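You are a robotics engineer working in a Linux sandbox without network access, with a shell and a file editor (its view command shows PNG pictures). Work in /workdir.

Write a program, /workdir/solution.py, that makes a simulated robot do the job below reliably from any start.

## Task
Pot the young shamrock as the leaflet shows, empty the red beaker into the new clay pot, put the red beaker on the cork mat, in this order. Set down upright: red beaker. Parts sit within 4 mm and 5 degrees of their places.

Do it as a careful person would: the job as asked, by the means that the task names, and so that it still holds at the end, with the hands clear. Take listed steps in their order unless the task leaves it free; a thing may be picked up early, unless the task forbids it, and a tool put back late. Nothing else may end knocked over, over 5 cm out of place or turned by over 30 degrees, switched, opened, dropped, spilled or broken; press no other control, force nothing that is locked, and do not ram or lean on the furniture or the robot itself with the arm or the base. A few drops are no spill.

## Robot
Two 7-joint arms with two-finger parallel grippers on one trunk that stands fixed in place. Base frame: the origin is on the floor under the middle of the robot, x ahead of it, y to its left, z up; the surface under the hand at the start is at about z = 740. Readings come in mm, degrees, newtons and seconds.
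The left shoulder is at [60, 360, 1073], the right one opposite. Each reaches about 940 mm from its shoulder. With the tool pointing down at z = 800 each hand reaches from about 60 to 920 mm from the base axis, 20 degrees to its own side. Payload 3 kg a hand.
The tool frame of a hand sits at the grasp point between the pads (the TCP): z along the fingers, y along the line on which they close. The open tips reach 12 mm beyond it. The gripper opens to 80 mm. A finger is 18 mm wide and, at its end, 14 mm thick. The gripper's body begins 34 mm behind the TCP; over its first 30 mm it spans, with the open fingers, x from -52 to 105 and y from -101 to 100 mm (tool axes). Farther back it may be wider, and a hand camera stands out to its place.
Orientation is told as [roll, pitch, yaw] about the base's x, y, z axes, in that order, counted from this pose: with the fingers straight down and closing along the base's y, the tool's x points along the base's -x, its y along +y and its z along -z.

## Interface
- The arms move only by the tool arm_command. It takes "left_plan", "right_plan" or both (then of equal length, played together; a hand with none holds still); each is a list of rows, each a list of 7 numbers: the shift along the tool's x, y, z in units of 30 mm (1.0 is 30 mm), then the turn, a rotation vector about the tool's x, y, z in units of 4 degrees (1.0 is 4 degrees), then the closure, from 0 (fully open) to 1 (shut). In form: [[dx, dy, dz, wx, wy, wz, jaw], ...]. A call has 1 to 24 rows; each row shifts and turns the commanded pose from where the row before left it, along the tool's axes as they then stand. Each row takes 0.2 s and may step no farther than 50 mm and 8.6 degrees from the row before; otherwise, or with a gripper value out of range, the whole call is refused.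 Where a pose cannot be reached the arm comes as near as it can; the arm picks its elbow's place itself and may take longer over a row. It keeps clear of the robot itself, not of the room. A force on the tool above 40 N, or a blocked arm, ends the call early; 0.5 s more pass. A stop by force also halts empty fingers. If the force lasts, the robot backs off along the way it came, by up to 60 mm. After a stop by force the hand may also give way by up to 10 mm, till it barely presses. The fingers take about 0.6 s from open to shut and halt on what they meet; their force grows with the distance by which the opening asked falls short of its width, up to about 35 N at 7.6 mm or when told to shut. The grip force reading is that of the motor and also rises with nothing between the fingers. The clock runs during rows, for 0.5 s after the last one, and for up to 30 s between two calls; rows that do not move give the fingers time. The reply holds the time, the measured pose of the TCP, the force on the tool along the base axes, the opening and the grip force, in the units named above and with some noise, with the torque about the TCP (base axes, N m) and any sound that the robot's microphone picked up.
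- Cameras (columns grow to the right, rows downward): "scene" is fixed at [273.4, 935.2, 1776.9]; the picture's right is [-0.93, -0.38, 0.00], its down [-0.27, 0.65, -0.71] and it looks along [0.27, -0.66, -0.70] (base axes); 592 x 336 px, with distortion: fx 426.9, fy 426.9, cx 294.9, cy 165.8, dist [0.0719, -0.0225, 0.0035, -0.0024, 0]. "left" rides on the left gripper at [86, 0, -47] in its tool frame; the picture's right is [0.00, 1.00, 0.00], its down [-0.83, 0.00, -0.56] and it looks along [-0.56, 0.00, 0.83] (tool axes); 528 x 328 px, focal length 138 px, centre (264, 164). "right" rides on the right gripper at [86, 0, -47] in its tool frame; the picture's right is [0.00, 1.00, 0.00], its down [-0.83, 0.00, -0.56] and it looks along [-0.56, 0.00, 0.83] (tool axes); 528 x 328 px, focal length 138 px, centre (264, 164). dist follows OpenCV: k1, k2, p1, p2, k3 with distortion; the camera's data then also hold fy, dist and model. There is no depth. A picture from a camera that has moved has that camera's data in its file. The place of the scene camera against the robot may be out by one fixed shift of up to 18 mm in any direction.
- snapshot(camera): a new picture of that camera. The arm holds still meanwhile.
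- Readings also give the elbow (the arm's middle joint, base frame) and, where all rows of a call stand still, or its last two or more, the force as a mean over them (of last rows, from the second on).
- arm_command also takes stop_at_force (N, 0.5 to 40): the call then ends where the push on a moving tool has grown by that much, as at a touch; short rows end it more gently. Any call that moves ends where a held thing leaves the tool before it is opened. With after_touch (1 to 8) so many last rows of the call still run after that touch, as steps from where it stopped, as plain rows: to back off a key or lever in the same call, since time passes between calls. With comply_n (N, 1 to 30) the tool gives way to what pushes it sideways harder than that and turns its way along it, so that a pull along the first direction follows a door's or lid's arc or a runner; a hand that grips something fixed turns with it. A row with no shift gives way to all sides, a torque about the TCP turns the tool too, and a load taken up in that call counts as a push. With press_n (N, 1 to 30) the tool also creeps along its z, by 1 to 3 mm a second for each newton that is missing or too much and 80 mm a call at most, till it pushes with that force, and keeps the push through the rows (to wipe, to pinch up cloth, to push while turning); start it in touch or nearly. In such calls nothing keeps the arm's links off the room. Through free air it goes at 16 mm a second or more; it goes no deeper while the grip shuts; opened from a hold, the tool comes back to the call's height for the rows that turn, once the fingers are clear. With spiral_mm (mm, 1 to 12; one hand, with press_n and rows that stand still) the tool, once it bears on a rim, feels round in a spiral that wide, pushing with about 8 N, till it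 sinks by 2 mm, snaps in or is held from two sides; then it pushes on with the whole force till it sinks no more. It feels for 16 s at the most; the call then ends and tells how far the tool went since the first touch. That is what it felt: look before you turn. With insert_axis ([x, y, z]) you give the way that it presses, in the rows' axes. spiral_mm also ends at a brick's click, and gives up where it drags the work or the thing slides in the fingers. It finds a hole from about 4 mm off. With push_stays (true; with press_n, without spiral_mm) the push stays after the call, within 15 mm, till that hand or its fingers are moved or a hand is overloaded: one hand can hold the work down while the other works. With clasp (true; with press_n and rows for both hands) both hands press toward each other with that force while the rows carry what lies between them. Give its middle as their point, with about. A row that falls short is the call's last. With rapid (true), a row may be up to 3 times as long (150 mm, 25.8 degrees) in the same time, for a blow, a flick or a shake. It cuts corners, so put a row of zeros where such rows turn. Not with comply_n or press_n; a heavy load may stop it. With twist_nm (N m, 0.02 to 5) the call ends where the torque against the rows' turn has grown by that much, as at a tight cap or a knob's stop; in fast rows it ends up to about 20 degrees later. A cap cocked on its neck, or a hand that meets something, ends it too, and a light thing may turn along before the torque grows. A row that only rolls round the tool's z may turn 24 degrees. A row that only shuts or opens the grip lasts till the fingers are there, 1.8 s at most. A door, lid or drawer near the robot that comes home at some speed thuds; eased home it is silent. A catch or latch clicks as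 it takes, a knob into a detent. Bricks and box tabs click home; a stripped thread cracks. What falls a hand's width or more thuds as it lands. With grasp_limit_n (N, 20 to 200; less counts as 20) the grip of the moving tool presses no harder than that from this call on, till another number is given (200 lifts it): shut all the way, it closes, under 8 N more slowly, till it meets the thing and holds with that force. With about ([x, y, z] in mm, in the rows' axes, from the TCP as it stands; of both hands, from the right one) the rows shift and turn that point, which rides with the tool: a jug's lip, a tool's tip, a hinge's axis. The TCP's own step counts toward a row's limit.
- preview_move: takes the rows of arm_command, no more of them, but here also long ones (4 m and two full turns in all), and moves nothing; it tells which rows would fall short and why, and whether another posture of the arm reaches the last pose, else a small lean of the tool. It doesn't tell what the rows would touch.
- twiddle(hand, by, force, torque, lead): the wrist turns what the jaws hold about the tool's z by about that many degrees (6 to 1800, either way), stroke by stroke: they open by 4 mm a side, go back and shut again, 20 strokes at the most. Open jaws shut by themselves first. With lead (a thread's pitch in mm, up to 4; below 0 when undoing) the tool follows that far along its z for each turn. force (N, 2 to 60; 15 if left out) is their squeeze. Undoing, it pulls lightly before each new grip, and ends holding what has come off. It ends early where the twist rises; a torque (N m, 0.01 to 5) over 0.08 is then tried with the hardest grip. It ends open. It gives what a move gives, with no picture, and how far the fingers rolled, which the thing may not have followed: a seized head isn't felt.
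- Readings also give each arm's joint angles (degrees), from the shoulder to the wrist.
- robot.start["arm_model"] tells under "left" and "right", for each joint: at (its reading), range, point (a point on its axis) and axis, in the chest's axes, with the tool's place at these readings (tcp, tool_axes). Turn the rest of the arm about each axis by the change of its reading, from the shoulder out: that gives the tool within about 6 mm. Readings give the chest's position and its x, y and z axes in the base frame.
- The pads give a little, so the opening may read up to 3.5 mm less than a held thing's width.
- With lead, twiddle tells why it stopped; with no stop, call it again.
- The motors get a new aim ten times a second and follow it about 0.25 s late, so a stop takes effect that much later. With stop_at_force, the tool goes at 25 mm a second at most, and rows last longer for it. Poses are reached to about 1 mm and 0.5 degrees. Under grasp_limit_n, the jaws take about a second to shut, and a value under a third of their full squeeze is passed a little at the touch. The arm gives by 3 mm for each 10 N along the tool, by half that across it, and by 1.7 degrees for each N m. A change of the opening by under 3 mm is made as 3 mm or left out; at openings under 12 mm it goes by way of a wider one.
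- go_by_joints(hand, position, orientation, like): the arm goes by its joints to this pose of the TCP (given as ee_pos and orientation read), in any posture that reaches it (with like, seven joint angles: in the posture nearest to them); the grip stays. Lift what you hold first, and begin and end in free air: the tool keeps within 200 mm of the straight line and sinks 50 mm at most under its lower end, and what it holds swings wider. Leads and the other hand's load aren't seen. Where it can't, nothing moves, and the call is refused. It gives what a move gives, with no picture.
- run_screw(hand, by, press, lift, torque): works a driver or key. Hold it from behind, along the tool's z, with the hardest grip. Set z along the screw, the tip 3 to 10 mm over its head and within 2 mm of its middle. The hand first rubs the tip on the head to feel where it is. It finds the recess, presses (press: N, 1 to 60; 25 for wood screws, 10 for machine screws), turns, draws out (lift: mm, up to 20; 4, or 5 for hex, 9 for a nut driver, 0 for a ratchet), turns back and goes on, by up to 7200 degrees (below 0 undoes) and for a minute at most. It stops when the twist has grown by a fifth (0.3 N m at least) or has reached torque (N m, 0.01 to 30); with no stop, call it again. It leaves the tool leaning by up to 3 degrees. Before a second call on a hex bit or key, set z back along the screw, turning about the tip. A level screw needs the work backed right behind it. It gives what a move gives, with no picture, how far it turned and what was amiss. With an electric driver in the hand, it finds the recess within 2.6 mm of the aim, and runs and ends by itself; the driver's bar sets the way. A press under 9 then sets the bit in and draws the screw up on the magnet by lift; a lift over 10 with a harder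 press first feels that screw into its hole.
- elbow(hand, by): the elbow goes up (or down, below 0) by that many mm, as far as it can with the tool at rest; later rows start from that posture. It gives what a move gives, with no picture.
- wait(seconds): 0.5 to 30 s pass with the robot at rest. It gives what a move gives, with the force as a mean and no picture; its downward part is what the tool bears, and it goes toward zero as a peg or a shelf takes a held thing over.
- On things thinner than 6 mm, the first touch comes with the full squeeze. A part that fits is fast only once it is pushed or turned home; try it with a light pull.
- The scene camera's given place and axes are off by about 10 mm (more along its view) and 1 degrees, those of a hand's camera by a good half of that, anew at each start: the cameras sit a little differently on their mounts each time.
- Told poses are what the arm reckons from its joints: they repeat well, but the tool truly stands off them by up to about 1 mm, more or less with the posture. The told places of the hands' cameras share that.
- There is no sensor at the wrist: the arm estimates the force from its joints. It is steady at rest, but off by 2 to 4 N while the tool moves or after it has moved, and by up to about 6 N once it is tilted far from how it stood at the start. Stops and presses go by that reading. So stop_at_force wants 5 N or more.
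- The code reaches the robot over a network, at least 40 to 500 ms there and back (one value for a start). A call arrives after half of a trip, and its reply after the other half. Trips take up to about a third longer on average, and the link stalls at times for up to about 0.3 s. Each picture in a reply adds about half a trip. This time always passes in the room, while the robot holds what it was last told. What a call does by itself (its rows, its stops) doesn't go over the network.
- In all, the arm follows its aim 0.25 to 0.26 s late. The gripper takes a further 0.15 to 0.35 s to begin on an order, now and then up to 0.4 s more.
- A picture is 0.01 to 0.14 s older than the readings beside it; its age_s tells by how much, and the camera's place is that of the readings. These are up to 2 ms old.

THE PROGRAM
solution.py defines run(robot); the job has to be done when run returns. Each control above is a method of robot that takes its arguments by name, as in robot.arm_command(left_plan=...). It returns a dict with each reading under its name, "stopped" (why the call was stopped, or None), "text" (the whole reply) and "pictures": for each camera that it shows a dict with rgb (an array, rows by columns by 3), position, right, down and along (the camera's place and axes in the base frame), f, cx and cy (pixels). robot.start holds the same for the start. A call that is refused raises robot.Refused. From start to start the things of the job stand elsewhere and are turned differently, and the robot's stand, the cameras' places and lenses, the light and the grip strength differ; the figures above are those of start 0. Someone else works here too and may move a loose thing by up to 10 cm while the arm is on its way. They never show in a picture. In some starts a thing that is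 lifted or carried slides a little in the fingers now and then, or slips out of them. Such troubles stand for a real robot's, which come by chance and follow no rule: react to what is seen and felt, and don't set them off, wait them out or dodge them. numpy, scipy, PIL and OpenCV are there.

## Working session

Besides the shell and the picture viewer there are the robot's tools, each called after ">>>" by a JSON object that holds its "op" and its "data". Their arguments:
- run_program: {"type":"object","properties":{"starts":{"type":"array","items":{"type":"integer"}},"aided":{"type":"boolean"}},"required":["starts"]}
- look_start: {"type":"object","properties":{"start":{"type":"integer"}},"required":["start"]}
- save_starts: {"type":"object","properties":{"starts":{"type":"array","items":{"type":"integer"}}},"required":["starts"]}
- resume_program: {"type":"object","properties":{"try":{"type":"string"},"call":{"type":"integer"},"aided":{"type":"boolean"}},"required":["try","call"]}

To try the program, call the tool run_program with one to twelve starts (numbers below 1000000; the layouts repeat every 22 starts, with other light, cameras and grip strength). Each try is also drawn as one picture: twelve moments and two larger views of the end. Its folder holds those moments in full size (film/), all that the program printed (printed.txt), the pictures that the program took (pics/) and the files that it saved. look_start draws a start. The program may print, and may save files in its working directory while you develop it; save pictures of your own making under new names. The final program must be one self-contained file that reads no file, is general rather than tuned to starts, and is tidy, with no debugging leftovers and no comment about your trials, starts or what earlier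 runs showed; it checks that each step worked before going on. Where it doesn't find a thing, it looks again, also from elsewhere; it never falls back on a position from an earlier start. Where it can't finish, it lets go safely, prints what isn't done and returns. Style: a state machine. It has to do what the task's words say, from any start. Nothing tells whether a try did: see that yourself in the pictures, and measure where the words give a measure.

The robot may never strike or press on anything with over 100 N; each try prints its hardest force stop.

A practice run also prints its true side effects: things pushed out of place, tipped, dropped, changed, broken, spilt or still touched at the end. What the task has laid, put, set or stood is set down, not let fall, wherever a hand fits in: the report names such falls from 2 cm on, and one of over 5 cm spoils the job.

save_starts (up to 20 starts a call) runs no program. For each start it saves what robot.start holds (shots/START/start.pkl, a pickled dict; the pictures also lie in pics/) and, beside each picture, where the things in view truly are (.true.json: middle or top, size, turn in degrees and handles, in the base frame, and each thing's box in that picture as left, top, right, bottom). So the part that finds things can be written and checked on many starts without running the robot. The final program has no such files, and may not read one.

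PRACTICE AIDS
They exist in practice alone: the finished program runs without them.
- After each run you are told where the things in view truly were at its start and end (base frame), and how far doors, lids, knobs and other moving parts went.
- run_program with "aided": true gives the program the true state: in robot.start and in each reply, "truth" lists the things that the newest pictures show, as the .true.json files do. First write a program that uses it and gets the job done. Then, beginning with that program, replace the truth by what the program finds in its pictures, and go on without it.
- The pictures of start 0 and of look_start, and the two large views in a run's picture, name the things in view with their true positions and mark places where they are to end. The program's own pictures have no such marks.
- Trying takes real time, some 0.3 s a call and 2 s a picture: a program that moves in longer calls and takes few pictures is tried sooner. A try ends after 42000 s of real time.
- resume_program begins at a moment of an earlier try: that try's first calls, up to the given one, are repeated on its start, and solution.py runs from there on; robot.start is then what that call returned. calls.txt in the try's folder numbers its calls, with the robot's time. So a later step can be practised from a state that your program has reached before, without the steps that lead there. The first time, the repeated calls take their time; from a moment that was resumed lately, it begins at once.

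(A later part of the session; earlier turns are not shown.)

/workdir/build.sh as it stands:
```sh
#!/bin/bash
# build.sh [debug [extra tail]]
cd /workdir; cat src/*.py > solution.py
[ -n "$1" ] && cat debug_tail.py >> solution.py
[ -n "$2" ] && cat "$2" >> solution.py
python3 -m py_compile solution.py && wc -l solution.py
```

```bash
cd /workdir && cat src/40_planner.py
```

```text
# ------------------------------------------------------------------------------------------------------- grips

# A way to take a thing: the tool's pose in the thing's frame, and how much it is disliked.
Grip = namedtuple("Grip", "tool cost")

# How a thing is handled: its grips, the jaws' opening before the grip, on the thing and by stages after it, the
# squeeze, how far above its seat it may be let go where the hand fits no deeper, and its play in the tool's axes.
# The beaker may cling to one pad, so the jaws close in on it again to nudge it off.
Handling = namedtuple("Handling", "grips gap widths release squeeze drop play")

# The hand does not reach the pot's floor. A disc that falls flat may skid far aside, so it is let go tipped.
TIPPED = 9.0

# How far things move along their x while they are let go: away from a hand at the rim, or toward a low edge.
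DRIFTS = {"saucer": -0.7, "pot": -0.5, "drainage disc": -0.3, "coir disc": 1.7}


def wall_grips(point, azimuth, lean, depth, sways=(0,)):
    """One finger on each side of a wall that faces an azimuth; the fingers lean inward and may sway along it."""
    return [Grip(backed(frame(point, leaning(azimuth + 180, lean) @ turning(UP * side) @ turning((0, sway, 0))),
                        abs(sway) / 7 - depth), abs(sway) / 20) for side in (90, -90) for sway in sways]


def disc_grips(height):
    """The more the hand leans in the pot, the farther the disc has to fall; the last leans only serve to fetch it."""
    return [Grip(backed(frame(UP * (height - 4 + max(0, lean - 12) / 7), leaning(0, TIPPED + lean, camera_up)), 10),
                 abs(lean) / 5) for lean in (0, 7, -7, 14, -14, 19, 25, 31) for camera_up in (False, True)]


def tuft_grip(azimuth, radius, aside, height, skew, lean, cost):
    """A pinch on one tuft of leaves: the root ball is too soft to be gripped."""
    place = radius * heading(azimuth) + aside * heading(azimuth + 90) + UP * height
    return Grip(frame(place, leaning(azimuth + 180 + skew, lean)), cost)


HANDLING = {
    "stand": Handling([grip for azimuth, radius in ((0, 77.7), (90, 77.7), (180, 77.7), (270, 93.6)) for grip in
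                       wall_grips(RECESS + radius * heading(azimuth) + UP * 21, azimuth, 0, 0, (0, 20, -20))],
                      68, (17, 56), (66,), 200, 0, (6, 1, 4, 3, 6, 2)),
    "saucer": Handling(wall_grips((68.7, 0, 26.4), 0, 27, 2), 22, (2.5, 9), (18,), 200, 20, (6, 0.7, 4, 5, 8, 2)),
    "pot": Handling(wall_grips((67.5, 0, 86), 0, 7, 5), 34, (4.5, 12), (24,), 200, 0, (6, 1, 4, 8, 8, 2)),
    "drainage disc": Handling(disc_grips(12), 78, (51, 58), (57, 62), 20, 36, (3, 1, 3, 0, 0, 0)),
    "coir disc": Handling(disc_grips(13), 78, (51, 58), (57, 62), 20, 24, (3, 1, 3, 0, 0, 0)),
    "shamrock": Handling([tuft_grip(17, 13, -1.5, 104, -11, 22, 0), tuft_grip(17, 13, -1.5, 104, -11, 29, 0.3),
                          tuft_grip(165, 12, 2, 110, -4, 23, 2), tuft_grip(165, 12, 2, 110, -4, 29, 2.3),
                          tuft_grip(235, 13.5, 0, 105, -13, 13, 6), tuft_grip(306, 14, -6, 107, -13, 15, 10),
                          tuft_grip(306, 14, -6, 107, -13, 24, 12), tuft_grip(91, 8, 0, 109, -18, 15, 16)],
                         80, (28, 41), (44, 80), 20, 0, (4, 4, 1, 3, 3, 0)),
    "label": Handling([Grip(frame(UP * height, leaning(90, lean)), cost)
                       for lean, height, cost in ((20, 38, 0), (28, 38, 1), (35, 38, 2), (13, 42, 1.5), (7, 47, 3),
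                                                  (19, 48, 3), (28, 48, 3), (-19, 48, 3), (-28, 48, 3))],
                      72, (52, 57), (68,), 200, 0, (3, 0.5, 3, 0.5, 6, 1)),
    "beaker": Handling([Grip(backed(frame(UP * 70, leaning(0, 89.5, True)), 2), 0)],
                       80, (49, 58), (80, 62, 80, 62, 80), 200, 0, (6, 0.5, 2, 1, 8, 1)),
}
DISCS = ("drainage disc", "coir disc")
ROUND = ("saucer", "pot", *DISCS, "beaker")

# The pour: at each tilt of the beaker, how far its lip is from the pot's axis and above the pot's foot, and where it
# is in its sweep along the rim. Soil heaps up steeply, so the lip goes to and fro while most of it flows.
POUR = np.array([(0, 104, 250, 1), (30, 94, 226, 1), (60, 76, 168, 1), (80, 64, 122, 1), (100, 62, 95, 1),
                 (115, 63.5, 101, 1), (117.5, 64.5, 102, 0), (120, 65, 104, 1), (122.5, 65.5, 106, 0),
                 (125, 66.5, 109, 1), (127.5, 67.5, 112, 0), (140, 73, 125, 0)])
LEAD_IN = (0, 0.5, 1, 1.5, 2, 3)
LEG = 6
STAGES = np.transpose([np.interp([*LEAD_IN, *4 + np.arange(7 * LEG + 1) / LEG], range(len(POUR)), column)
                       for column in POUR.T])
LIP = np.array([29.0, 0.0, 140.0])

# One heap would reach the rim, so the soil goes to two places. The stages at which the lip is midway in its sweep,
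# and at which half of the soil is out.
MIDWAY, HALF = len(LEAD_IN) + 3 * LEG // 2, len(LEAD_IN) + 3 * LEG

# The ways to pour: where the lip ends, seen from the shamrock, on which side the hand is, and how wide the sweep is.
# The best come first: a narrow sweep makes a high heap, and the last crumbs glance off leaves that reach far out.
POURS = sorted(product(range(0, 360, 10), (90, -90, 60, -60), (65, 48, 30)),
               key=lambda pour: FOLIAGE[pour[0] // 10] - pour[2] / 2)

# The tilts of the pot while discs are shaken out of it, and how far its foot is from where they come to lie.
DUMP = ((0, 0), (25, 50), (50, 90), (75, 120), (85, 130), (100, 160), (100, 210))


def spins(pose, step=15):
    return np.array([pose @ upright(yaw=yaw) for yaw in range(0, 360, step)])


def aspects(name, pose):
    """The poses that a thing may be said to have: a round one has many."""
    return spins(pose, 6 if name in DISCS else 15) if name in ROUND else pose[None]


def placings(name, pose):
    """The goals of setting a thing down. A goal is a sequence of the thing's poses."""
    return (spins(pose) if name in ROUND + ("shamrock",) else pose[None])[:, None]


def seatings(name, pose):
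    """The goals of bringing a thing to its seat."""
    tip = frame((-DRIFTS.get(name, 0.0), 0, 0), turning((0, TIPPED * (name in DISCS), 0)))
    return placings(name, pose) @ tip


def nudgings(name, disc, seat):
    """The goals of pushing a disc in the pot to its seat with the label's stem, which gets deeper than a finger."""
    goals = []
    for skew, lean, face in product((0, 15, -15, 30, -30), (28, 24, 32), (0, 180)):
        line = upright(*place_of(disc), bearing(place_of(seat - disc)) - 90 + skew)
        way = place_of(inverse(line) @ seat)[1]
        # The stem's face meets the disc's upper edge 5 mm above the stem's end.
        touch = frame((0, -SHAPES[name].radius, SHAPES[name].height), turning((-lean, 0, 0))) @ frame((0, -2, -5))
        goals.append([line @ shifted(touch, (0, y, 0)) @ upright(yaw=face) for y in (-1.0, way)])
    return np.array(goals)


def pourings(world, earlier=None):
    """The goals of pouring, well away from an earlier one."""
    def stage(side, sweep, tilt, radius, height, share):
        # The beaker is skewed so that the hand stays off the leaves, and rolled so that the hand need not go so far.
        sense = np.sign(side)
        lip = upright(yaw=sense * sweep * share) @ upright(-radius, 0, height, -9 * sense)
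        roll = side + (85 * sense - side) * share * sweep / 100
        return lip @ frame(axes=turning((0, tilt, 0))) @ upright(*-LIP, roll)

    swings = {kind: np.array([stage(*kind, *row) for row in STAGES]) for kind in {pour[1:] for pour in POURS}}
    middle = place_of(world["pot"]) + place_of(world["shamrock"] - world["pot"]) * (0.5, 0.5, 0)
    goals = np.array([upright(*middle, yaw_of(world["shamrock"]) + end + 180) @ swings[side, sweep]
                      for end, side, sweep in POURS])
    if earlier is None:
        return goals
    return goals[np.linalg.norm(apply((goals - earlier)[:, MIDWAY], LIP[None])[:, 0], axis=1) > 72]


# ---------------------------------------------------------------------------------------------------- planning

STANDOFF = 45.0

Transfer = namedtuple("Transfer", "cost arm name start grip joints goals")
Delivery = namedtuple("Delivery", "path goal")


def densified(poses, step=25.0, turn=10.0):
    dense = [poses[0]]
    for first, second in zip(poses, poses[1:]):
        count = int(max(np.divide(apart(first, second), (step, turn)))) + 1
        dense += [blend(first, second, share / count) for share in range(1, count + 1)]
    return np.array(dense)


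def aloft(tool):
    """A tool pose, raised until the hand passes over everything on the table."""
    return shifted(tool, UP * max(0.0, TABLE + 350 - 100 * tool[2, 2] ** 2 - tool[2, 3]))


def assess(arm, tools, riders, world, margin):
    """The cost of each sequence of tool poses, infinite if it is out of reach or too tight, and its first posture."""
    count, length = tools.shape[:2]
    costs, joints, gaps = np.full(count, np.inf), np.zeros((count, 7)), np.zeros(count)
    near = np.linalg.norm(place_of(backed(tools, HAND)) - arm.chain.shoulder, axis=-1).max(axis=1) < REACH
    gaps[near] = [world.clearance(sequence, riders).min() for sequence in tools[near]]
    free = gaps >= margin * arm.caution
    if free.any():
        postures, strain = arm.chain.solve(tools[free].reshape(-1, 4, 4), arm.caution)
        strain[arm.chain.clearance(postures, world) < 6 * arm.caution] = np.inf
        costs[free] = strain.reshape(-1, length).max(axis=1) + 20 / (gaps[free] + 5)
        joints[free] = postures[::length]
    return costs, joints


def passable(arm, joints, tools, world):
    """The last posture on a way through tool poses; None if the arm cannot follow it or would touch something."""
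    postures, strain = arm.chain.trace(joints, densified(tools), arm.caution)
    free = np.isfinite(strain) and arm.chain.clearance(postures, world).min() > 5 * arm.caution - 1
    return postures[-1] if free else None


def assess_picks(arm, name, starts, grip, world):
    tools = starts @ grip
    before = backed(tools, STANDOFF)
    keys = np.stack([tools, before, shifted(before, UP * 60), np.array([aloft(tool) for tool in before])], axis=1)
    return assess(arm, keys, gripper_points(HANDLING[name].gap), world.without(name), 2.0)


def assess_goals(arm, name, goals, grip, world):
    """The cost and first posture of each goal, and the goals raised to where the hand fits.

    Goals of several poses come in the order of their merit.
    """
    handling, world = HANDLING[name], world.without(name)
    riders = gripper_points(handling.release[-1])
    if goals.shape[1] > 1:
        riders = np.vstack([gripper_points(handling.widths[1]), apply(inverse(grip), SHAPES[name].skin)])
        costs, joints = assess(arm, goals[:, ::3] @ grip, riders, world.without(*DISCS), 1.0)
        for k in np.flatnonzero(np.isfinite(costs)):
            costs[k] += np.inf if passable(arm, joints[k], goals[k] @ grip, world) is None else 0.0
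        return costs + np.linspace(0, 15, len(goals)), joints, goals
    goals, tight = goals.copy(), np.ones(len(goals), bool)
    # A thing that has slid upward in the jaws may have to drop that much farther.
    slide = max(0.0, min(each.tool[2, 3] for each in handling.grips) - grip[2, 3])
    for _ in range(int(handling.drop + slide) // 2):
        tight[tight] = world.clearance(goals[tight, 0] @ grip, riders, 3.0) < 1.5
        if not tight.any():
            break
        goals[tight, 0, 2, 3] += 2
    tools = goals[:, 0] @ grip
    return (*assess(arm, np.stack([tools, backed(tools, STANDOFF)], axis=1), riders, world, 1.5), goals)


def carry_path(name, start, end, turn, nod, grip, world):
    """Poses of a thing from start to end: it turns about the vertical, nods on the way and passes low over others."""
    count = int(max(np.linalg.norm(place_of(end - start)[:2]) / 25, abs(turn) / 10, nod / 4)) + 2
    turned = frame(place_of(start), turning(UP * turn) @ start[:3, :3])
    shares = np.linspace(0, 1, count)[:, None]
    track = np.array([blend(turned, end, share) for share in shares])
    nods = np.minimum(1.0, 2 * np.sin(np.pi * shares)) * (0, nod, 0)
    track[:, :3, :3] = turning((shares - 1) * turn * UP) @ track[:, :3, :3] @ turning(nods)
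    riders = np.vstack([SHAPES[name].skin, apply(grip, gripper_points(HANDLING[name].widths[1]))])
    track[1:-1, 2, 3] = min(start[2, 3], end[2, 3])
    tight = np.ones(count, bool)
    while tight.any():
        tight[tight] = world.clearance(track[tight], riders) < 22
        track[tight, 2, 3] += 8
    heights = maximum_filter1d(track[:, 2, 3], 5)
    track[:, 2, 3] = np.minimum(np.maximum.accumulate(heights), np.maximum.accumulate(heights[::-1])[::-1])
    return track


def deliver(arm, joints, name, start, goal, grip, world):
    """The way on which an arm takes a held thing from its pose to just above a goal; None if there is none."""
    world = world.without(name)
    turn = wrapped(yaw_of(goal[0]) - yaw_of(start))
    turns = [turn, turn - 360 * np.sign(turn)][:1 + (abs(turn) > 90)]
    # A level hand gets from pointing left to pointing right only by nodding, which the deep beaker allows.
    for nod, turn in product((0, 60) if name == "beaker" else (0,), turns):
        path = carry_path(name, start, goal[0], turn, nod, grip, world)
        if passable(arm, joints, np.concatenate([[start], path, goal]) @ grip, world) is not None:
            return Delivery(path, goal)
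    return None


def posture_change(first, second):
    return np.abs(first - second) @ (0.3, 0.3, 1.0, 0.3, 1.5, 0.5, 0.5)


def plan_delivery(arm, name, start, goals, world):
    """The best way to one of the goals for the thing that an arm holds."""
    grip = inverse(start) @ arm.pose
    costs, joints, goals = assess_goals(arm, name, goals, grip, world)
    costs += posture_change(joints, arm.joints) + np.linalg.norm(place_of(goals[:, 0] - start), axis=1) / 100
    ways = (deliver(arm, arm.joints, name, start, goals[k], grip, world)
            for k in np.argsort(costs)[:12] if np.isfinite(costs[k]))
    return next(filter(None, ways), None)


def plan_transfer(arms, name, goals, world):
    """The best arm and grip to take a thing to one of the goals; None if there is none."""
    starts, options = aspects(name, world[name]), []
    for arm, grip in product(arms, HANDLING[name].grips):
        pick_costs, picks = assess_picks(arm, name, starts, grip.tool, world)
        if np.isfinite(pick_costs).any():
            goal_costs, places, raised_goals = assess_goals(arm, name, goals, grip.tool, world)
            costs = grip.cost + pick_costs[:, None] + goal_costs + posture_change(picks[:, None], places)
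            options += [(Transfer(costs[i, j], arm, name, starts[i], grip.tool, picks[i], goals), raised_goals[j])
                        for i, j in zip(*np.nonzero(np.isfinite(costs)))]
    for transfer, goal in sorted(options, key=lambda option: option[0].cost)[:25]:
        arm, tool = transfer.arm, transfer.start @ transfer.grip
        before = backed(tool, STANDOFF)
        if (passable(arm, transfer.joints, [tool, before, aloft(before)], world.without(name)) is not None
                and deliver(arm, transfer.joints, name, transfer.start, goal, transfer.grip, world)):
            return transfer
    return None


def free_spots(name, world, ground):
    """Places on the known ground where a thing can be put aside, and the room round it there."""
    spots = raised(grid_of(TABLE_REGION, 20.0), TABLE).reshape(-1, 3)
    spots = spots[[cv2.pointPolygonTest(ground, tuple(spot[:2]), True) > 0.7 * SHAPES[name].radius for spot in spots]]
    room = np.min([world.without(name).distance(spots + UP * z, 180.0, table=False) for z in (3, 80)], axis=0)
    room -= SHAPES[name].radius
    return spots[room > 14], room[room > 14]


def spread_spots(arms, name, world, ground, central):
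    """A few free spots, well apart: the roomy and near ones first, and if asked those that both arms reach."""
    spots, room = free_spots(name, world, ground)
    reaches = [np.linalg.norm((spots - arm.chain.shoulder)[:, :2], axis=1) for arm in arms]
    reach = np.max(reaches, axis=0) if central else np.min(reaches, axis=0) + 30
    costs = np.maximum(reach, 730) / 30 + 100 / room + np.linalg.norm(spots - place_of(world[name]), axis=1) / 300
    for _ in range(8):
        if np.isfinite(costs).any():
            spot = spots[costs.argmin()]
            costs[np.linalg.norm(spots - spot, axis=1) < 55] = np.inf
            yield spot


def pickable(arms, name, world):
    return any(np.isfinite(assess_picks(arm, name, aspects(name, world[name]), grip.tool, world)[0]).any()
               for arm, grip in product(arms, HANDLING[name].grips))


def plan_detour(arms, name, goals, world, ground, other, limit):
    """Put the thing itself, or another one that is in its way, aside, so that the transfer costs less than a limit."""
    if not pickable(arms, other, world):
        return None
    for spot in spread_spots(arms, other, world, ground, other == name):
        options = []
        for yaw in range(0, 360, 60) if other == name == "shamrock" else [0]:
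            aside = upright(*spot, yaw)
            second = plan_transfer(arms, name, goals, world.moved(other, aside))
            if second and second.cost < limit:
                any_turn = other in ROUND or other != name
                options.append((second.cost, placings(other, aside) if any_turn else aside[None, None]))
        for _, asides in sorted(options, key=lambda option: option[0]):
            first = plan_transfer(arms, other, asides, world)
            if first:
                return first
    return None


def plan_clearing(arms, name, goals, world, ground, loose):
    """Where no single detour helps, put the loose thing that is nearest to the thing or its goal farther away."""
    def nearness(place):
        return min(np.linalg.norm((place - place_of(pose))[:2]) for pose in (world[name], goals[0, -1]))

    for other in sorted(set(loose) - {name}, key=lambda other: nearness(place_of(world[other]))):
        for spot in spread_spots(arms, other, world, ground, False):
            if nearness(spot) > max(220.0, nearness(place_of(world[other])) + 50):
                transfer = plan_transfer(arms, other, placings(other, frame(spot)), world)
                if transfer:
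                    return transfer
    return None


def plan_step(arms, name, goals, world, ground, loose):
    """The next transfer toward taking a thing to a goal; it may put a loose thing, or this one, aside first."""
    direct = plan_transfer(arms, name, goals, world)
    if direct and direct.cost < 15:
        return direct
    limit = direct.cost - 6 if direct else np.inf
    for other in loose:
        freed = other != name and plan_transfer(arms, name, goals, world.without(other))
        detour = freed and freed.cost < limit and plan_detour(arms, name, goals, world, ground, other, limit)
        if detour:
            return detour
    transfer = name in loose and plan_detour(arms, name, goals, world, ground, name, limit) or direct
    hopeful = not transfer and (name in loose or plan_transfer(arms, name, goals, world.without(*loose)))
    return plan_clearing(arms, name, goals, world, ground, loose) if hopeful else transfer


def assembled(world, stand):
    return World({**world, "stand": stand, **{name: stand @ seat for name, seat in SEATS.items()}})


def workable(arms, world, stand):
    """Whether, with the stand in this pose, a disc can be nudged any way, the label put in and the soil poured."""
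    def easy(name, goals, world):
        transfer = plan_transfer(arms, name, goals, world)
        return transfer and transfer.cost < 16

    done = assembled(world, stand).without("beaker").moved("label", world["label"])
    disc, grip = done["drainage disc"], HANDLING["beaker"].grips[0].tool
    return (easy("label", (stand @ SEATS["label"])[None, None], done)
            and all(easy("label", nudgings("drainage disc", shifted(disc, 4 * heading(azimuth)), disc),
                         done.without("shamrock")) for azimuth in range(0, 360, 90))
            and any(np.isfinite(assess_goals(arm, "beaker", pourings(done), grip, assembled(done, stand))[0]).any()
                    for arm in arms))


def plan_stand(arms, world, ground):
    """The smallest move of the stand that makes it workable; None if there is none."""
    def effort(stand):
        distance, turn = apart(stand, world["stand"])
        reach = min(np.linalg.norm(place_of(stand) - arm.chain.shoulder) for arm in arms)
        return distance / 44 + turn / 26 + 3 * (distance > 45 or turn > 27) + reach / 200

    stands = [shifted(world["stand"], distance * heading(azimuth)) @ upright(yaw=turn)
              for distance in (0, 30, 44, 70, 100, 140) for azimuth in range(0, 360 if distance else 1, 30)
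              for turn in (0, 13, -13, 26, -26, 50, -50, 90, -90, 135, -135, 180)]
    skin = SHAPES["stand"].skin
    for stand in sorted(stands, key=effort) if pickable(arms, "stand", world) else ():
        if (min(cv2.pointPolygonTest(ground, tuple(p[:2]), True) for p in apply(stand, skin[::7])) > -15
                and world.without("stand").clearance(stand[None], skin, table=False)[0] > 10
                and workable(arms, world, stand)):
            transfer = plan_transfer(arms, "stand", stand[None, None], world)
            if transfer:
                return transfer
    return None


def plan_dump(arms, world, ground):
    """The transfer that lays the pot over on a free spot, with the hand on top, and draws it from under the discs."""
    def stage(tilt, shift):
        axes = turning((0, -tilt, 0))
        return frame((shift, 0, 8 - (SHAPES["pot"].skin @ axes[2]).min()), axes)

    swing = np.array([stage(*row) for row in DUMP])
    goals = [pose @ swing for spot in spread_spots(arms, "pot", world, ground, False) for pose in spins(frame(spot))]
    return goals and plan_transfer(arms, "pot", np.array(goals), world)


def plan_pose(arm, tools, opening, world):
    """The easiest of some poses for an empty hand, and its posture; None if none will do."""
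    costs, joints = assess(arm, tools[:, None], gripper_points(opening), world, 12.0)
    best = np.argmin(costs + posture_change(joints, arm.joints))
    return (tools[best], joints[best]) if np.isfinite(costs[best]) else None


def plan_peek(arm, name, start, target, side, world):
    """The way to a pose from which the camera of a loaded hand sees the target past one side of the load."""
    grip = inverse(start) @ arm.pose
    goals = []
    for axes in (spins(start) @ grip)[:, :3, :3]:
        eye = target - 380 * unit(axes @ (GAZE + (0, 0.9 * side, 0)) - 0.3 * UP)
        goals.append([frame(eye - axes @ LENS, axes) @ inverse(grip)])
    return plan_delivery(arm, name, start, np.array(goals), world)
```

```bash
cd /workdir && ls runs/135_start1024; sed -n 235,270p runs/135_start1024/calls.txt | cut -c1-260; sed -n 320,356p src/50_job.py; cat mkresume.py; cat debug_tail.py | head -80
```

```text
calls.txt
film
film.png
pics
printed.txt
solution.py
235 450.8 s snapshot
236 452.6 s arm_command
237 452.8 s snapshot
238 454.6 s arm_command
239 454.7 s snapshot
240 455.9 s arm_command
241 457.7 s arm_command
242 459.4 s arm_command
243 459.6 s snapshot
244 471.1 s arm_command
245 471.3 s snapshot
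246 479.4 s arm_command
247 484.5 s arm_command
248 488.2 s arm_command
249 488.4 s snapshot
250 493.9 s arm_command
251 494.1 s snapshot
252 499.7 s arm_command
253 499.9 s snapshot
254 505.5 s arm_command
255 507.1 s wait
256 511.6 s arm_command
257 516.1 s arm_command
258 516.3 s snapshot
259 522.0 s arm_command
260 525.7 s arm_command
261 527.0 s arm_command
262 528.2 s arm_command
263 529.3 s arm_command
264 530.4 s arm_command
265 531.7 s arm_command
266 533.8 s arm_command
267 536.9 s arm_command
268 539.8 s go_by_joints
        return np.inf if step == "soil" else np.linalg.norm(place_of(self.world[step] - self.seat()))

    def task(self):
        """The thing to take in hand for the present step, and its goals."""
        step = self.todo[0]
        if step == "soil":
            return "beaker", pourings(self.world, *self.pours[-1:])
        if step in DISCS and self.miss() < NEARLY:
            return "label", nudgings(step, self.world[step], self.seat())
        return step, seatings(step, self.seat())

    def plan(self, name, goals, daring=False):
        """A transfer toward the goals. An awkward stand is moved first, and a disc that defies nudges is dumped."""
        step, arms, world, ground = self.todo[0], self.arms, self.world, self.ground
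        for arm in arms:
            arm.daring = daring
        awkward = step == "saucer" and self.tries[step] < PATIENCE and not self.workable()
        astray = step in DISCS and TOLERANCE < self.miss() < POTTED and self.tries["dump"] < 3
        stubborn = astray and (self.miss() > CRAMPED or self.tries[step] >= PATIENCE)
        loose = [thing for thing in reversed(self.todo) if thing not in ("soil", "label")]
        return (awkward and plan_stand(arms, world, ground)
                or stubborn and plan_dump(arms, world, ground)
                or plan_step(arms, name, goals, world, ground, loose)
                or astray and not stubborn and plan_dump(arms, world, ground))

    def free_places(self):
        """The goals of putting the held thing aside; the label stands only in its block."""
        if self.name == "label":
            return placings("label", shifted(self.world["block"], UP * LABEL_RISE))
        world = self.world.moved(self.name, self.arm.pose @ self.held)
        return np.concatenate([spins(frame(spot))[:, None]
                               for spot in spread_spots([self.arm], self.name, world, self.ground, False)])

    # Looking

    def look(self, arm):
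        picture = self.robot.snapshot(camera=arm.side)["pictures"][arm.side]
# mkresume.py run view first_todo -> prints tail that restores the job's state
import sys,pickle,glob,lib0
run,i,first=sys.argv[1],int(sys.argv[2]),sys.argv[3]; cams={}
for k in range(1,i+1):
    d=pickle.load(open('/workdir/runs/%s/v%03d.pkl'%(run,k),'rb')); cams[d['side']]=(d['mount'],d['white'])
    if k==11: g=d['world']
for k in range(i+1,200):
    if all(c[1] is not None for c in cams.values()): break
    e=pickle.load(open('/workdir/runs/%s/v%03d.pkl'%(run,k),'rb'))
    if cams[e['side']][1] is None: cams[e['side']]=(e['mount'],e['white'])
st=dict(cams={k:(m.tolist(),w.tolist()) for k,(m,w) in cams.items()},world={k:p.tolist() for k,p in d['world'].items()},g={k:p.tolist() for k,p in g.items()},side=d['side'],truth=d['truth'])
print('STATE=%r\nFIRST=%r\nMODEL=%r'%(st,first,lib0.MODEL))
print('''
_J=Job.__init__
def _init(self,robot):
    robot.start.setdefault('arm_model',MODEL); robot.start.setdefault('chest position',[0,0,1072.9]); robot.start.setdefault('chest axes',np.eye(3).tolist())
    _J(self,robot); robot.T.update(STATE['truth'])
    if 'left_ee_pos' not in self.readings: self.readings.update(robot.wait(seconds=.5))
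    for a in self.arms:
        self.cameras[a].mount,self.cameras[a].white=map(np.array,STATE['cams'][a.side])
        if a.side==STATE['side']: self.arm=a
    self.world=World({k:np.array(p) for k,p in STATE['world'].items()}); self.todo=self.todo[self.todo.index(FIRST):]
    self.ground=cv2.convexHull(np.vstack([apply(np.array(p),SHAPES[n].skin)[:,:2] for n,p in STATE['g'].items()]).astype(np.float32))
    self.survey=lambda:self.choose
Job.__init__=_init
''')


import pickle as _pk, traceback as _tb, time as _time
def tilt_of(pose): return np.degrees(np.arccos(np.clip(pose[2, 2], -1.0, 1.0)))
_NAMES={'wooden pot stand':'stand','yellow name label':'label','glazed saucer':'saucer','new clay pot':'pot','drainage disc':'drainage disc','coir disc':'coir disc','young shamrock':'shamrock','red beaker':'beaker','cork mat':'mat','little label block':'block','leaflet':'leaflet'}
class _Spy:
    def __init__(s,r):
        s.r=r; s.start=r.start; s.Refused=r.Refused; s.T={}; s.U={}; s.t=0; s.job=None; s.f=open('log.txt','w'); s.n=0; s.views=0; s.take(r.start,'start',{})
    def log(s,*a): print('%5.1f #%d'%(s.t,s.n),*a,file=s.f,flush=True)
    def take(s,rep,what,kw):
        s.t=rep.get('time_s',s.t); j=s.job
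        if rep.get('stopped'): s.log('   STOP',what,str(rep['stopped'])[:90])
        txt=rep.get('text','')
        for line in txt.split('\n'):
            if any(w in line.lower() for w in ('sound','heard','short','spiral','felt')): s.log('   TEXT',line[:5],line[line.find('can:')+4:][:110] if 'can:' in line else line[:160],np.round(rep.get(j.arm.side+'_joint angles',0)) if j and j.arm else '')
        for t in rep.get('truth') or []:
            k=_NAMES.get(t['name'])
            if 'tuft' in t['name']: s.U[t['name'][:3]]=t
            if not k or 'centre' not in t: continue
            o=s.T.get(k); s.T[k]=t
            if o and j and not (j.name==k and j.arm and j.arm.closure==1):
                d=np.subtract(t['centre'],o['centre'])
                if np.linalg.norm(d[:2])>2.5: s.log('   MOVED',k,o['centre'],d,'yaw',t['yaw']-o['yaw'],'tilt',t['tilt'],what,'tcp',np.round(place_of(j.arm.pose)-o['centre']) if j.arm else '', '->',np.round(np.subtract(rep.get(j.arm.side+'_ee_pos',(0,0,0)),o['centre'])) if j.arm else '')
    def __getattr__(s,n):
        f=getattr(s.r,n)
        def g(**k):
            s.n+=1
            try: rep=f(**k)
            except s.Refused as e: s.log('   REFUSED',n,str(e)[:150]); raise
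            s.take(rep,n,k); return rep
        return g
    def err(s,k,P):
        t=s.T.get(k)
        if not t or P is None: return '?'
        h={'shamrock':23,'leaflet':0}.get(k,SHAPES[k].height/2); d=apply(P,UP[None]*h)[0]-t['centre']
        per={'stand':360,'mat':90,'label':360,'shamrock':360}.get(k)
        return 'e(%.1f,%.1f,%.1f'%tuple(d)+(' y%.0f'%((yaw_of(P)-t['yaw']+per/2)%per-per/2) if per else '')+(' t%.0f/%d'%(tilt_of(P),t['tilt']) if t['tilt'] or tilt_of(P)>.5 else '')+')'
    def miss(s,k):
        if k not in s.T or 'stand' not in s.T: return ''
        b=s.T['mat' if k=='beaker' else 'stand']; t=s.T[k]; P=upright(*b['centre'][:2],740,b['yaw'])@SEATS.get(k,np.eye(4))
        return 'TRUEMISS (%.1f,%.1f) z%d tilt%d'%(*((t['centre']-place_of(P))@P[:3,:3])[:2],t['foot_top_z'][0],t['tilt'])
def run(robot):
    S=_Spy(robot); job=S.job=Job(S); G=globals(); last={}
    def wrapf(n):
        f=G[n]
        def g(*a,**k):
            r=f(*a,**k); last[n]=r; return r
        G[n]=g
    for n in ('fit','fit_foliage','search','measure','fit_holes','fit_brim','fit_fallen'): wrapf(n)
    def F(k,w='measure'):
        r=last.get('fit',{}).get(k) if w=='fit' else last.get(w); return 's%.2f/%d %s'%(r.support,r.count,S.err(k,r.pose)) if r else ''
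    def wrap(n,after):
        f=getattr(job,n)
        def g(*a,**k):
            t0=_time.process_time(); r=f(*a,**k); m=after(r,*a)
            if m is not None: S.log(n,m,'(%.0fs cpu)'%(_time.process_time()-t0) if n=='choose' else '')
            return r
        g.__name__=n; setattr(job,n,g)
    def looked(v,arm):
        S.views+=1
        if SAVE: _pk.dump(dict(rgb=v.rgb.astype(np.uint8),told=v.told,f=v.focal,c=v.centre,tool=v.tool,opening=v.opening,joints=arm.joints,load=dict(v.load),mount=v.camera.mount,white=v.camera.white,side=arm.side,world=dict(job.world),truth=dict(S.T)),open('v%03d.pkl'%S.views,'wb'))
    wrap('look',looked)
    nm=lambda r:getattr(r,'__name__',r)
    wrap('survey',lambda r:' '.join(k[:4]+S.err(k,p) for k,p in job.world.items() if k!='leaflet')+' mounts %s'%[np.round(place_of(c.mount),1).tolist() for c in job.cameras.values()])
    wrap('choose',lambda r:'== %s: PRESS'%job.todo[0] if nm(r)=='press' else '== NO TRANSFER' if not job.transfer else r and '== %s: %s %s grip%d cost%.0f %s'%(job.todo[0],job.name,job.arm.side,[np.allclose(g.tool,job.transfer.grip) for g in HANDLING[job.name].grips].index(True),job.transfer.cost,'' if job.asides is None else 'ASIDE %s'%np.round(place_of(job.asides[0,0]))))
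    wrap('dump',lambda r:'DUMPED -> %s %s'%(nm(r),[(S.T[k]['centre'],S.T[k]['tilt']) for k in DISCS]+[np.round(place_of(job.delivery.goal[0]))]))
    wrap('inspect',lambda r,k,*a:'v%d INSPECT %s %s %s'%(S.views,k,bool(r),F(k,'fit_fallen')))
    for n in ('approach','carry','divert','pour','recover'): wrap(n,lambda r:'-> '+nm(r) if nm(r) in('recover','divert','choose') else None)
    def slid():
        t=S.T.get(job.name); n=inverse(job.transfer.grip); h={'shamrock':23}.get(job.name,SHAPES[job.name].height/2)
        return np.round(apply(inverse(job.arm.pose),np.array([t['centre']]))[0]-apply(n,UP[None]*h)[0],1) if t else ''
    wrap('grasp',lambda r:'open %.1f -> %s intool %s'%(job.arm.opening,nm(r),slid()))
    wrap('set_down',lambda r:'-> %s goal z%.0f %s'%(nm(r),job.delivery.goal[0,2,3],S.miss(job.name)))
    jd=job.judge
    def judge():
        k=job.todo[0]
        if k!='soil' and job.miss()<20:
            B=job.world['stand']; S.log('SEEN',k,'%.1f'%job.miss(),'seen (%.1f,%.1f)'%tuple((place_of(job.world[k]-B@SEATS[k])@B[:3,:3])[:2]) if k in SEATS else '',S.miss(k),'yaw %.0f'%yaw_of(B))
        return jd()
    job.judge=judge
```

```bash
cd /workdir && cat src/20_arm.py; cat /tmp/pl.py
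```

```text
# -------------------------------------------------------------------------------------------------------- arms

# How far the wrist lies behind the TCP, and how far it gets from the shoulder.
HAND, REACH = 207.0, 810.0

# Balls that fill the forearm: their offsets from the wrist, sideways and toward the elbow, and their radii.
FOREARM = ((-8, 0, 55), (35, 0, 56), (80, 0, 59), (85, 60, 46), (80, 120, 44), (50, 180, 55), (0, 220, 62),
           (0, 300, 65))


class Chain:
    """The kinematics of one arm, for many postures at once."""

    def __init__(self, model, chest, chest_axes):
        axes, origin = np.array(chest_axes, float).T, np.array(chest, float)
        self.at = np.radians(model["at"])
        self.low, self.high = np.radians(model["range"]).T
        self.points = np.array(model["point"]) @ axes.T + origin
        self.axes = unit(np.array(model["axis"]) @ axes.T)
        self.tool = frame(axes @ model["tcp"] + origin, axes @ np.array(model["tool_axes"]).T)
        self.cross = np.array([np.cross(np.eye(3), axis) for axis in self.axes])
        self.shoulder = self.points[0]

    def forward(self, joints):
        """The tool's poses, and a point on each joint's axis with its direction."""
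        count = len(joints)
        turned, moved = np.tile(np.eye(3), (count, 1, 1)), np.zeros((count, 3))
        points, axes = np.empty((count, 7, 3)), np.empty((count, 7, 3))
        for j, cross in enumerate(self.cross):
            points[:, j], axes[:, j] = turned @ self.points[j] + moved, turned @ self.axes[j]
            angle = (joints[:, j] - self.at[j])[:, None, None]
            turned = turned @ (np.eye(3) + np.sin(angle) * cross + (1 - np.cos(angle)) * (cross @ cross))
            moved = points[:, j] - turned @ self.points[j]
        poses = np.tile(np.eye(4), (count, 1, 1))
        poses[:, :3, :3], poses[:, :3, 3] = turned, moved
        return poses @ self.tool, points, axes

    def converge(self, joints, goals, rounds):
        """Postures near the given ones that reach the goals with the elbow up, and whether they do."""
        joints = joints.copy()
        for left in range(rounds, -1, -1):
            poses, points, axes = self.forward(joints)
            twist = Rotation.from_matrix(goals[..., :3, :3] @ np.swapaxes(poses[:, :3, :3], 1, 2)).as_rotvec()
            error = np.hstack([(place_of(goals) - place_of(poses)) / 300, twist])
            size = np.linalg.norm(error, axis=1)
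            if not left:
                return joints, size < 0.004
            error *= np.minimum(1.0, 0.4 / np.maximum(size, 1e-9))[:, None]
            effect = np.concatenate([np.cross(axes, place_of(poses)[:, None] - points) / 300, axes], axis=2)
            drift = np.zeros_like(joints)
            drift[:, 2] = -0.2 * joints[:, 2] * (left > 2)
            error -= np.einsum("nj,njk->nk", drift, effect)
            normal = np.swapaxes(effect, 1, 2) @ effect + 1e-3 * np.eye(6)
            joints += drift + (effect @ np.linalg.solve(normal, error[..., None]))[..., 0]
            joints[:, :6] = np.clip(joints[:, :6], self.low[:6], self.high[:6])

    def strain(self, joints, caution):
        """How awkward postures are; infinite next to a joint's stop, a stretched elbow or a straight wrist."""
        room = np.degrees(np.minimum(joints - self.low, self.high - joints))
        room[:, 3] = np.minimum(room[:, 3], np.degrees(joints[:, 3]) - 32)
        room[:, 5] = np.minimum(room[:, 5], np.degrees(joints[:, 5]) - 8)
        return np.where(room.min(axis=1) > 7 * caution, ((14 / np.maximum(room, 1.0)) ** 2).sum(axis=1), np.inf)

    def solve(self, goals, caution=1.0):
        """The easiest posture for each goal, and its strain."""
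        wrists = np.radians([0.0, 100.0, -100.0])
        goals = np.repeat(goals, len(wrists), axis=0)
        reach = place_of(backed(goals, HAND)) - self.shoulder
        seeds = np.tile(np.radians([0.0, 20.0, 0.0, 95.0, 0.0, 85.0, 0.0]), (len(goals), 1))
        seeds[:, 0] = np.arctan2(reach[:, 1], reach[:, 0]) * self.axes[0, 2]
        seeds[:, 4] = np.resize(wrists, len(goals))
        poses, _, axes = self.forward(seeds)
        roll = np.swapaxes(poses[:, :3, :3], 1, 2) @ goals[:, :3, :3]
        sense = np.sum(axes[:, 6] * poses[:, :3, 2], axis=1)
        seeds[:, 6] = sense * np.arctan2(roll[:, 1, 0] - roll[:, 0, 1], roll[:, 0, 0] + roll[:, 1, 1])
        joints, reached = self.converge(seeds, goals, 24)
        joints[:, 6] = (joints[:, 6] - self.low[6]) % (2 * np.pi) + self.low[6]
        strain = np.where(reached, self.strain(joints, caution), np.inf).reshape(-1, len(wrists))
        best = strain.argmin(axis=1)
        each = np.arange(len(best))
        return joints.reshape(-1, len(wrists), 7)[each, best], strain[each, best]

    def clearance(self, joints, world):
        """The gap that wrist and forearm leave in each posture; the forearm joins the wrist from one side."""
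        poses, points, axes = self.forward(joints)
        elbow, wrist, aside = points[:, 3], points[:, 5], axes[:, 5]
        back = axes[:, 4] * np.sign(np.sum(axes[:, 4] * (elbow - wrist), axis=1, keepdims=True))
        balls = [(place_of(backed(poses, depth)), radius) for depth, radius in ((150, 48), (HAND, 56), (245, 50))]
        balls += [(wrist + out * aside + up * back, radius) for out, up, radius in FOREARM]
        centres, radii = zip(*balls, (elbow, 65))
        return (world.distance(np.stack(centres, axis=1), 90.0) - radii).min(axis=1)

    def trace(self, joints, poses, caution):
        """The postures on a way through these poses, and the worst strain on it."""
        postures, joints = [], joints[None]
        for pose in poses:
            joints, reached = self.converge(joints, pose, 7)
            if not reached[0]:
                return None, np.inf
            postures.append(joints[0])
        postures = np.array(postures)
        return postures, self.strain(postures, caution).max()


class Arm:
    """One arm with its gripper. Both arms share one dict that holds the newest readings."""

    def __init__(self, robot, side, readings):
        self.robot, self.side, self.readings = robot, side, readings
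        self.chain = Chain(readings["arm_model"][side], readings["chest position"], readings["chest axes"])
        self.outward = np.sign(self.chain.shoulder[1])
        self.closure, self.slipped, self.daring = 0.0, False, False

    def read(self, name):
        return self.readings[self.side + "_" + name]

    @property
    def pose(self):
        axes = Rotation.from_euler("xyz", self.read("orientation"), degrees=True).as_matrix() @ POINTING_DOWN
        return frame(self.read("ee_pos"), axes)

    @property
    def joints(self):
        return np.radians(self.read("joint angles"))

    @property
    def opening(self):
        return self.read("opening")

    @property
    def caution(self):
        """The share of its margins that a plan keeps: with a thing in hand or as a last resort, a tight way will do."""
        return 0.3 if self.closure == 1 or self.daring else 1.0

    def command(self, rows, **options):
        self.readings.update(self.robot.arm_command(**{self.side + "_plan": rows}, **options))
        self.slipped |= "left the tool" in str(self.readings["stopped"])

    def follow(self, poses, step=30.0, turn=6.0, linger=1e-3, shake=0.0, **options):
        """Move through the poses, easing in and out. True if the tool got there.

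        A row goes at most a step and a turn, and each leg lingers for at least so many rows. The tool may shake to
        and fro along its x on the way.
        """
        track = [self.pose] + list(poses)
        efforts = [max(*np.divide(apart(a, b), (step, turn)), linger) for a, b in zip(track, track[1:])]
        marks = np.concatenate([[0.0], np.cumsum(efforts)])
        calls = int(np.ceil(marks[-1] / 22))
        count = int(np.ceil(marks[-1] / calls + 1.6))
        pace = np.minimum(1.0, np.minimum(np.arange(1, count + 1), np.arange(count, 0, -1)) / 2.5)
        for call in range(calls):
            rows, last = [], self.pose
            for row, mark in enumerate((call + np.cumsum(pace) / pace.sum()) * marks[-1] / calls, 1):
                leg = min(np.searchsorted(marks, mark), len(efforts)) - 1
                pose = blend(track[leg], track[leg + 1], (mark - marks[leg]) / efforts[leg])
                pose = pose @ frame((shake * (-1) ** row * (row < count), 0.0, 0.0))
                shift = last[:3, :3].T @ (place_of(pose) - place_of(last))
                rows.append([*(shift / 30).tolist(), *(turn_between(last, pose) / 4).tolist(), self.closure])
                last = pose
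            self.command(rows, **options)
            distance, angle = apart(self.pose, last)
            if self.readings["stopped"] or distance > 5 or angle > 3:
                return False
        return True

    def swing(self, pose, joints):
        """Go by the joints to a pose, in the posture nearest to the given one. True if the tool got there."""
        angles = Rotation.from_matrix(pose[:3, :3] @ POINTING_DOWN).as_euler("xyz", degrees=True)
        try:
            self.readings.update(self.robot.go_by_joints(hand=self.side, position=place_of(pose).tolist(),
                                                         orientation=angles.tolist(),
                                                         like=np.degrees(joints).tolist()))
        except self.robot.Refused:
            return False
        distance, angle = apart(self.pose, pose)
        return distance < 8 and angle < 4

    def set_jaws(self, opening, **options):
        self.closure = float(np.clip(1 - opening / 80, 0.0, 1.0))
        self.command([[0.0] * 6 + [self.closure]], **options)
        self.slipped = False


import glob,sys,time,os; sys.path.insert(0,'/workdir')
for m in sorted(glob.glob('/workdir/src/*.py')): exec(open(m).read())
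from tools import *
tilt_of=lambda p:np.degrees(np.arccos(np.clip(p[2,2],-1,1)))
KEY={'drain':'drainage disc','coir':'coir disc','plant':'shamrock'}
def layout(n):
    W=World()
    for k,t in truth(n).items():
        if k in NAMES:
            k=KEY.get(NAMES[k],NAMES[k]); P=upright(t['centre'][0],t['centre'][1],t['foot_top_z'][0],t['yaw'])
            W[k]=P@frame((0,-96.5,0)) if k=='leaflet' else P
    W['block']=shifted(W['label'],-7*UP)
    return W
import pickle
for f in surveys():
    n=int(f.split('start')[1].split('/')[0])%22
EXTRA={}
if os.path.exists('/workdir/tmp/extra.pkl'): EXTRA=pickle.load(open('/workdir/tmp/extra.pkl','rb'))
else:
    for f in surveys():
        n=int(f.split('start')[1].split('/')[0])%22; T=true_of(pickle.load(open(f,'rb')))
        EXTRA[n]={k:T[k] for k in ('mat','leaflet') if k in T}
    pickle.dump(EXTRA,open('/workdir/tmp/extra.pkl','wb'))
def full(n):
    W=layout(n)
    for k,t in EXTRA.get(n,{}).items():
        P=upright(t['centre'][0],t['centre'][1],740,t['yaw']); W[k]=P@frame((0,-96.5,0)) if k=='leaflet' else P
    W.setdefault('leaflet',upright(max(925,max(p[0,3]+SHAPES[k].radius*.8 for k,p in W.items() if abs(p[1,3])<250)+20),0,740,-90))
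    if 'mat' not in W:
        for y in range(-380,-600,-10):
            if W.distance(np.array([[620,y,750.]]),200,table=False)[0]>90: break
        W['mat']=upright(620,y,740,0)
    return W
def arms_of(n):
    rd=start(n); return [Arm(None,s,rd) for s in ('left','right')]
def ground_of(W): return cv2.convexHull(np.vstack([apply(p,SHAPES[k].skin) for k,p in W.items()])[:,:2].astype(np.float32))
```

```bash
cd /workdir && sed -n 272,312p src/50_job.py; tail -32 debug_tail.py | cut -c1-260; ./build.sh debug; tail -3 solution.py | cut -c1-200
```

```text
        views = self.examine(self.name, *bearers)
        if not views:
            self.doubted.add(self.name)
        elif self.todo == ["beaker"] and darkness(views, self.world, apply(self.world["beaker"], ring(12, 6))) > SOIL:
            if len(self.pours) < 3:
                self.todo.insert(0, "soil")
            else:
                self.flaws.append("soil: some seems to be left in the beaker")
        return self.locate

    def recover(self):
        """A move was cut short. With the thing still in hand, find another way; else draw back and look again."""
        if self.holding():
            self.stumbles += 1
            if self.stumbles < 6:
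                return self.carry if self.stumbles < 3 else self.divert
        self.let_go()
        self.doubted.add(self.name)
        return self.locate

    def review(self):
        """Make sure that the pour has left the shamrock in its place; with soil round it, it cannot be moved again."""
        if not (self.examine("shamrock", "stand")
                and apart(self.world["shamrock"], self.world["stand"] @ SEATS["shamrock"])[0] < TOLERANCE):
            self.flaws.append("shamrock: seems to be off its place after the pour")

    # What the states share: goals

    def seat(self):
        """The place of the thing of the present step; a part of the stack also keeps near to the one below it."""
        step = self.todo[0]
        if step not in SEATS:
            return shifted(self.world["mat"], UP * SHAPES["mat"].height)
        seat = shifted(self.world["stand"] @ SEATS[step], -SHOVE * (step in ("coir disc", "shamrock")))
        below = seat if step in ("saucer", "label") else self.world[STEPS[STEPS.index(step) - 1]]
        return shifted(seat, place_of(below - seat) * (1, 1, 0) / 3)

    def stack(self):
        """The stand and the parts that it bears, from the bottom up."""
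        return ["stand"] + [part for part, seat in SEATS.items()
                            if part in self.world and apart(self.world[part], self.world["stand"] @ seat)[0] < NEARLY]
    ffs=job.feel_for_slot
    def feel(tool):
        n=S.n; r=ffs(tool); S.log('DABS',(S.n-n+1)//3,None if r is None else np.round(place_of(r-tool)@job.delivery.goal[0,:3,:3],1)[:2],'tilt',S.T['label']['tilt']); return r
    job.feel_for_slot=feel
    wrap('travel',lambda r,*a:None if r else 'FAILED')
    pour=job.pour
    def poured():
        G_=pourings(job.world); k_=np.abs(G_-job.delivery.goal)[:,:,:2].sum(axis=(1,2,3)).argmin(); R=apply(job.delivery.goal[-1],ring(29,140)); az=bearing(R[R[:,2].argmin()]-place_of(job.world['pot'])); S.log('POUR',POURS[k_],'az %.0f plant-rel %.0f'%(az,(az-
    job.pour=poured
    nud=job.nudge
    def nudged():
        k=job.todo[0]; a=S.miss(k); g=job.delivery.goal; w=job.miss(); r=nud(); S.log('NUDGE',k,a,'>',S.miss(k),'way %.1f az %.0f'%(w+1,bearing(place_of(g[1]-g[0]))-S.T['stand']['yaw']),nm(r),S.miss('pot')); return r
    job.nudge=nudged
    rel=job.release
    def release():
        k=job.name
        if not job.holding() or not job.delivery: return rel()
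        cen=lambda:np.array(S.T[k]['centre'],float)
        g=place_of(job.delivery.goal[0])+UP*{'shamrock':23}.get(k,SHAPES[k].height/2); a=cen(); t=S.T[k]['tilt']; o=job.arm.opening; P=job.arm.pose; rel(); b=cen()
        y=unit((job.delivery.goal[0] if k in DISCS else P)[:3,1]*(1,1,0))*(-1 if k in DISCS else 1); ax=np.column_stack([np.cross(UP,y),y,UP])
        S.log('REL',k[:4],'g%d'%[np.allclose(x.tool,job.transfer.grip) for x in HANDLING[k].grips].index(True),'o%.1f t%d'%(o,t),*np.round((a-g)@ax,1),'>',*np.round((b-g)@ax,1))
    job.release=release
    HOOK(job,S)
    try: job.run()
    except Exception: S.log(_tb.format_exc()); print(_tb.format_exc()[-300:])
    if not job.todo and AFTER:
        pot=place_of(job.world['pot'])
        for d in ((0,0,290),(-110,-90,250),(-110,90,250)): job.look_from(pot+d,pot+UP*40)
        job.park(job.arm)
    S.log('END todo',job.todo,job.flaws,' '.join(k[:4]+' '+S.miss(k)[9:] for k in list(SEATS)+['beaker']))
SAVE=AFTER=True
def HOOK(job,S): pass
1942 solution.py
    S.log('END todo',job.todo,job.flaws,' '.join(k[:4]+' '+S.miss(k)[9:] for k in list(SEATS)+['beaker']))
SAVE=AFTER=True
def HOOK(job,S): pass
```

>>> {"op": "run_program", "data": {"starts": [1024], "aided": true}}

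```text
start 1024: the program ran to its end; ended at 604 s after 282 calls; force stops 0; side effects: none; picture: runs/136_start1024/film.png
truly, at the start (base frame, mm): wooden pot stand middle [731.0, 28.0, 750.0], turned 70.0 degrees; yellow name label middle [681.0, -157.0, 769.0], turned -85.0 degrees; glazed saucer middle [685.0, 309.0, 753.0], turned -176.0 degrees; new clay pot middle [851.0, 290.0, 783.0], turned 89.0 degrees; drainage disc middle [594.0, 445.0, 746.0], turned -104.0 degrees; coir disc middle [731.0, 514.0, 747.0], turned -168.0 degrees; young shamrock middle [795.0, -197.0, 763.0], turned -58.0 degrees; red beaker middle [770.0, -322.0, 810.0], turned 75.0 degrees; cork mat top [619.0, -321.0, 745.0], turned 61.0 degrees; fourth young leaf tuft middle [768.0, -194.0, 836.0], turned to 0.0 degrees (shut -45.0, open 60.0); third young leaf tuft middle [788.0, -172.0, 838.0], turned to 0.0 degrees (shut -45.0, open 60.0); fifth young leaf tuft middle [784.0, -222.0, 834.0], turned to 0.0 degrees (shut -45.0, open 60.0); second young leaf tuft middle [818.0, -182.0, 834.0], turned to 0.0 degrees (shut -45.0, open 60.0); first young leaf tuft middle [817.0, -216.0, 830.0], turned to 0.0 degrees (shut -45.0, open 60.0); little label block middle [681.0, -157.0, 750.0], turned -85.0 degrees; cork mat middle [619.0, -321.0, 743.0], turned 61.0 degrees
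truly, at the end (base frame, mm): wooden pot stand middle [687.0, 28.0, 750.0], turned 57.0 degrees; yellow name label middle [761.0, -19.0, 769.0], turned 57.0 degrees; glazed saucer middle [672.0, 36.0, 759.0], turned 151.0 degrees; new clay pot middle [673.0, 36.0, 795.0], turned 39.0 degrees; coir disc middle [673.0, 38.0, 777.0], turned 177.0 degrees; young shamrock middle [675.0, 38.0, 807.0], turned -4.0 degrees; red beaker middle [619.0, -321.0, 816.0], turned 52.0 degrees; cork mat top [619.0, -321.0, 745.0], turned 61.0 degrees
truly, parts that move: fourth young leaf tuft turns from -45 (shut) to 60 (open) degrees: 0 at the start, -14 to 0 on the way, -0.7 at the end; third young leaf tuft turns from -45 (shut) to 60 (open) degrees: 0 at the start, -0.2 to 0.3 on the way, 0.3 at the end; fifth young leaf tuft turns from -45 (shut) to 60 (open) degrees: 0 at the start, 0 to 0 on the way, 0 at the end; second young leaf tuft turns from -45 (shut) to 60 (open) degrees: 0 at the start, -20.8 to 0 on the way, -0.7 at the end; first young leaf tuft turns from -45 (shut) to 60 (open) degrees: 0 at the start, 0 to 0 on the way, -0 at the end
```

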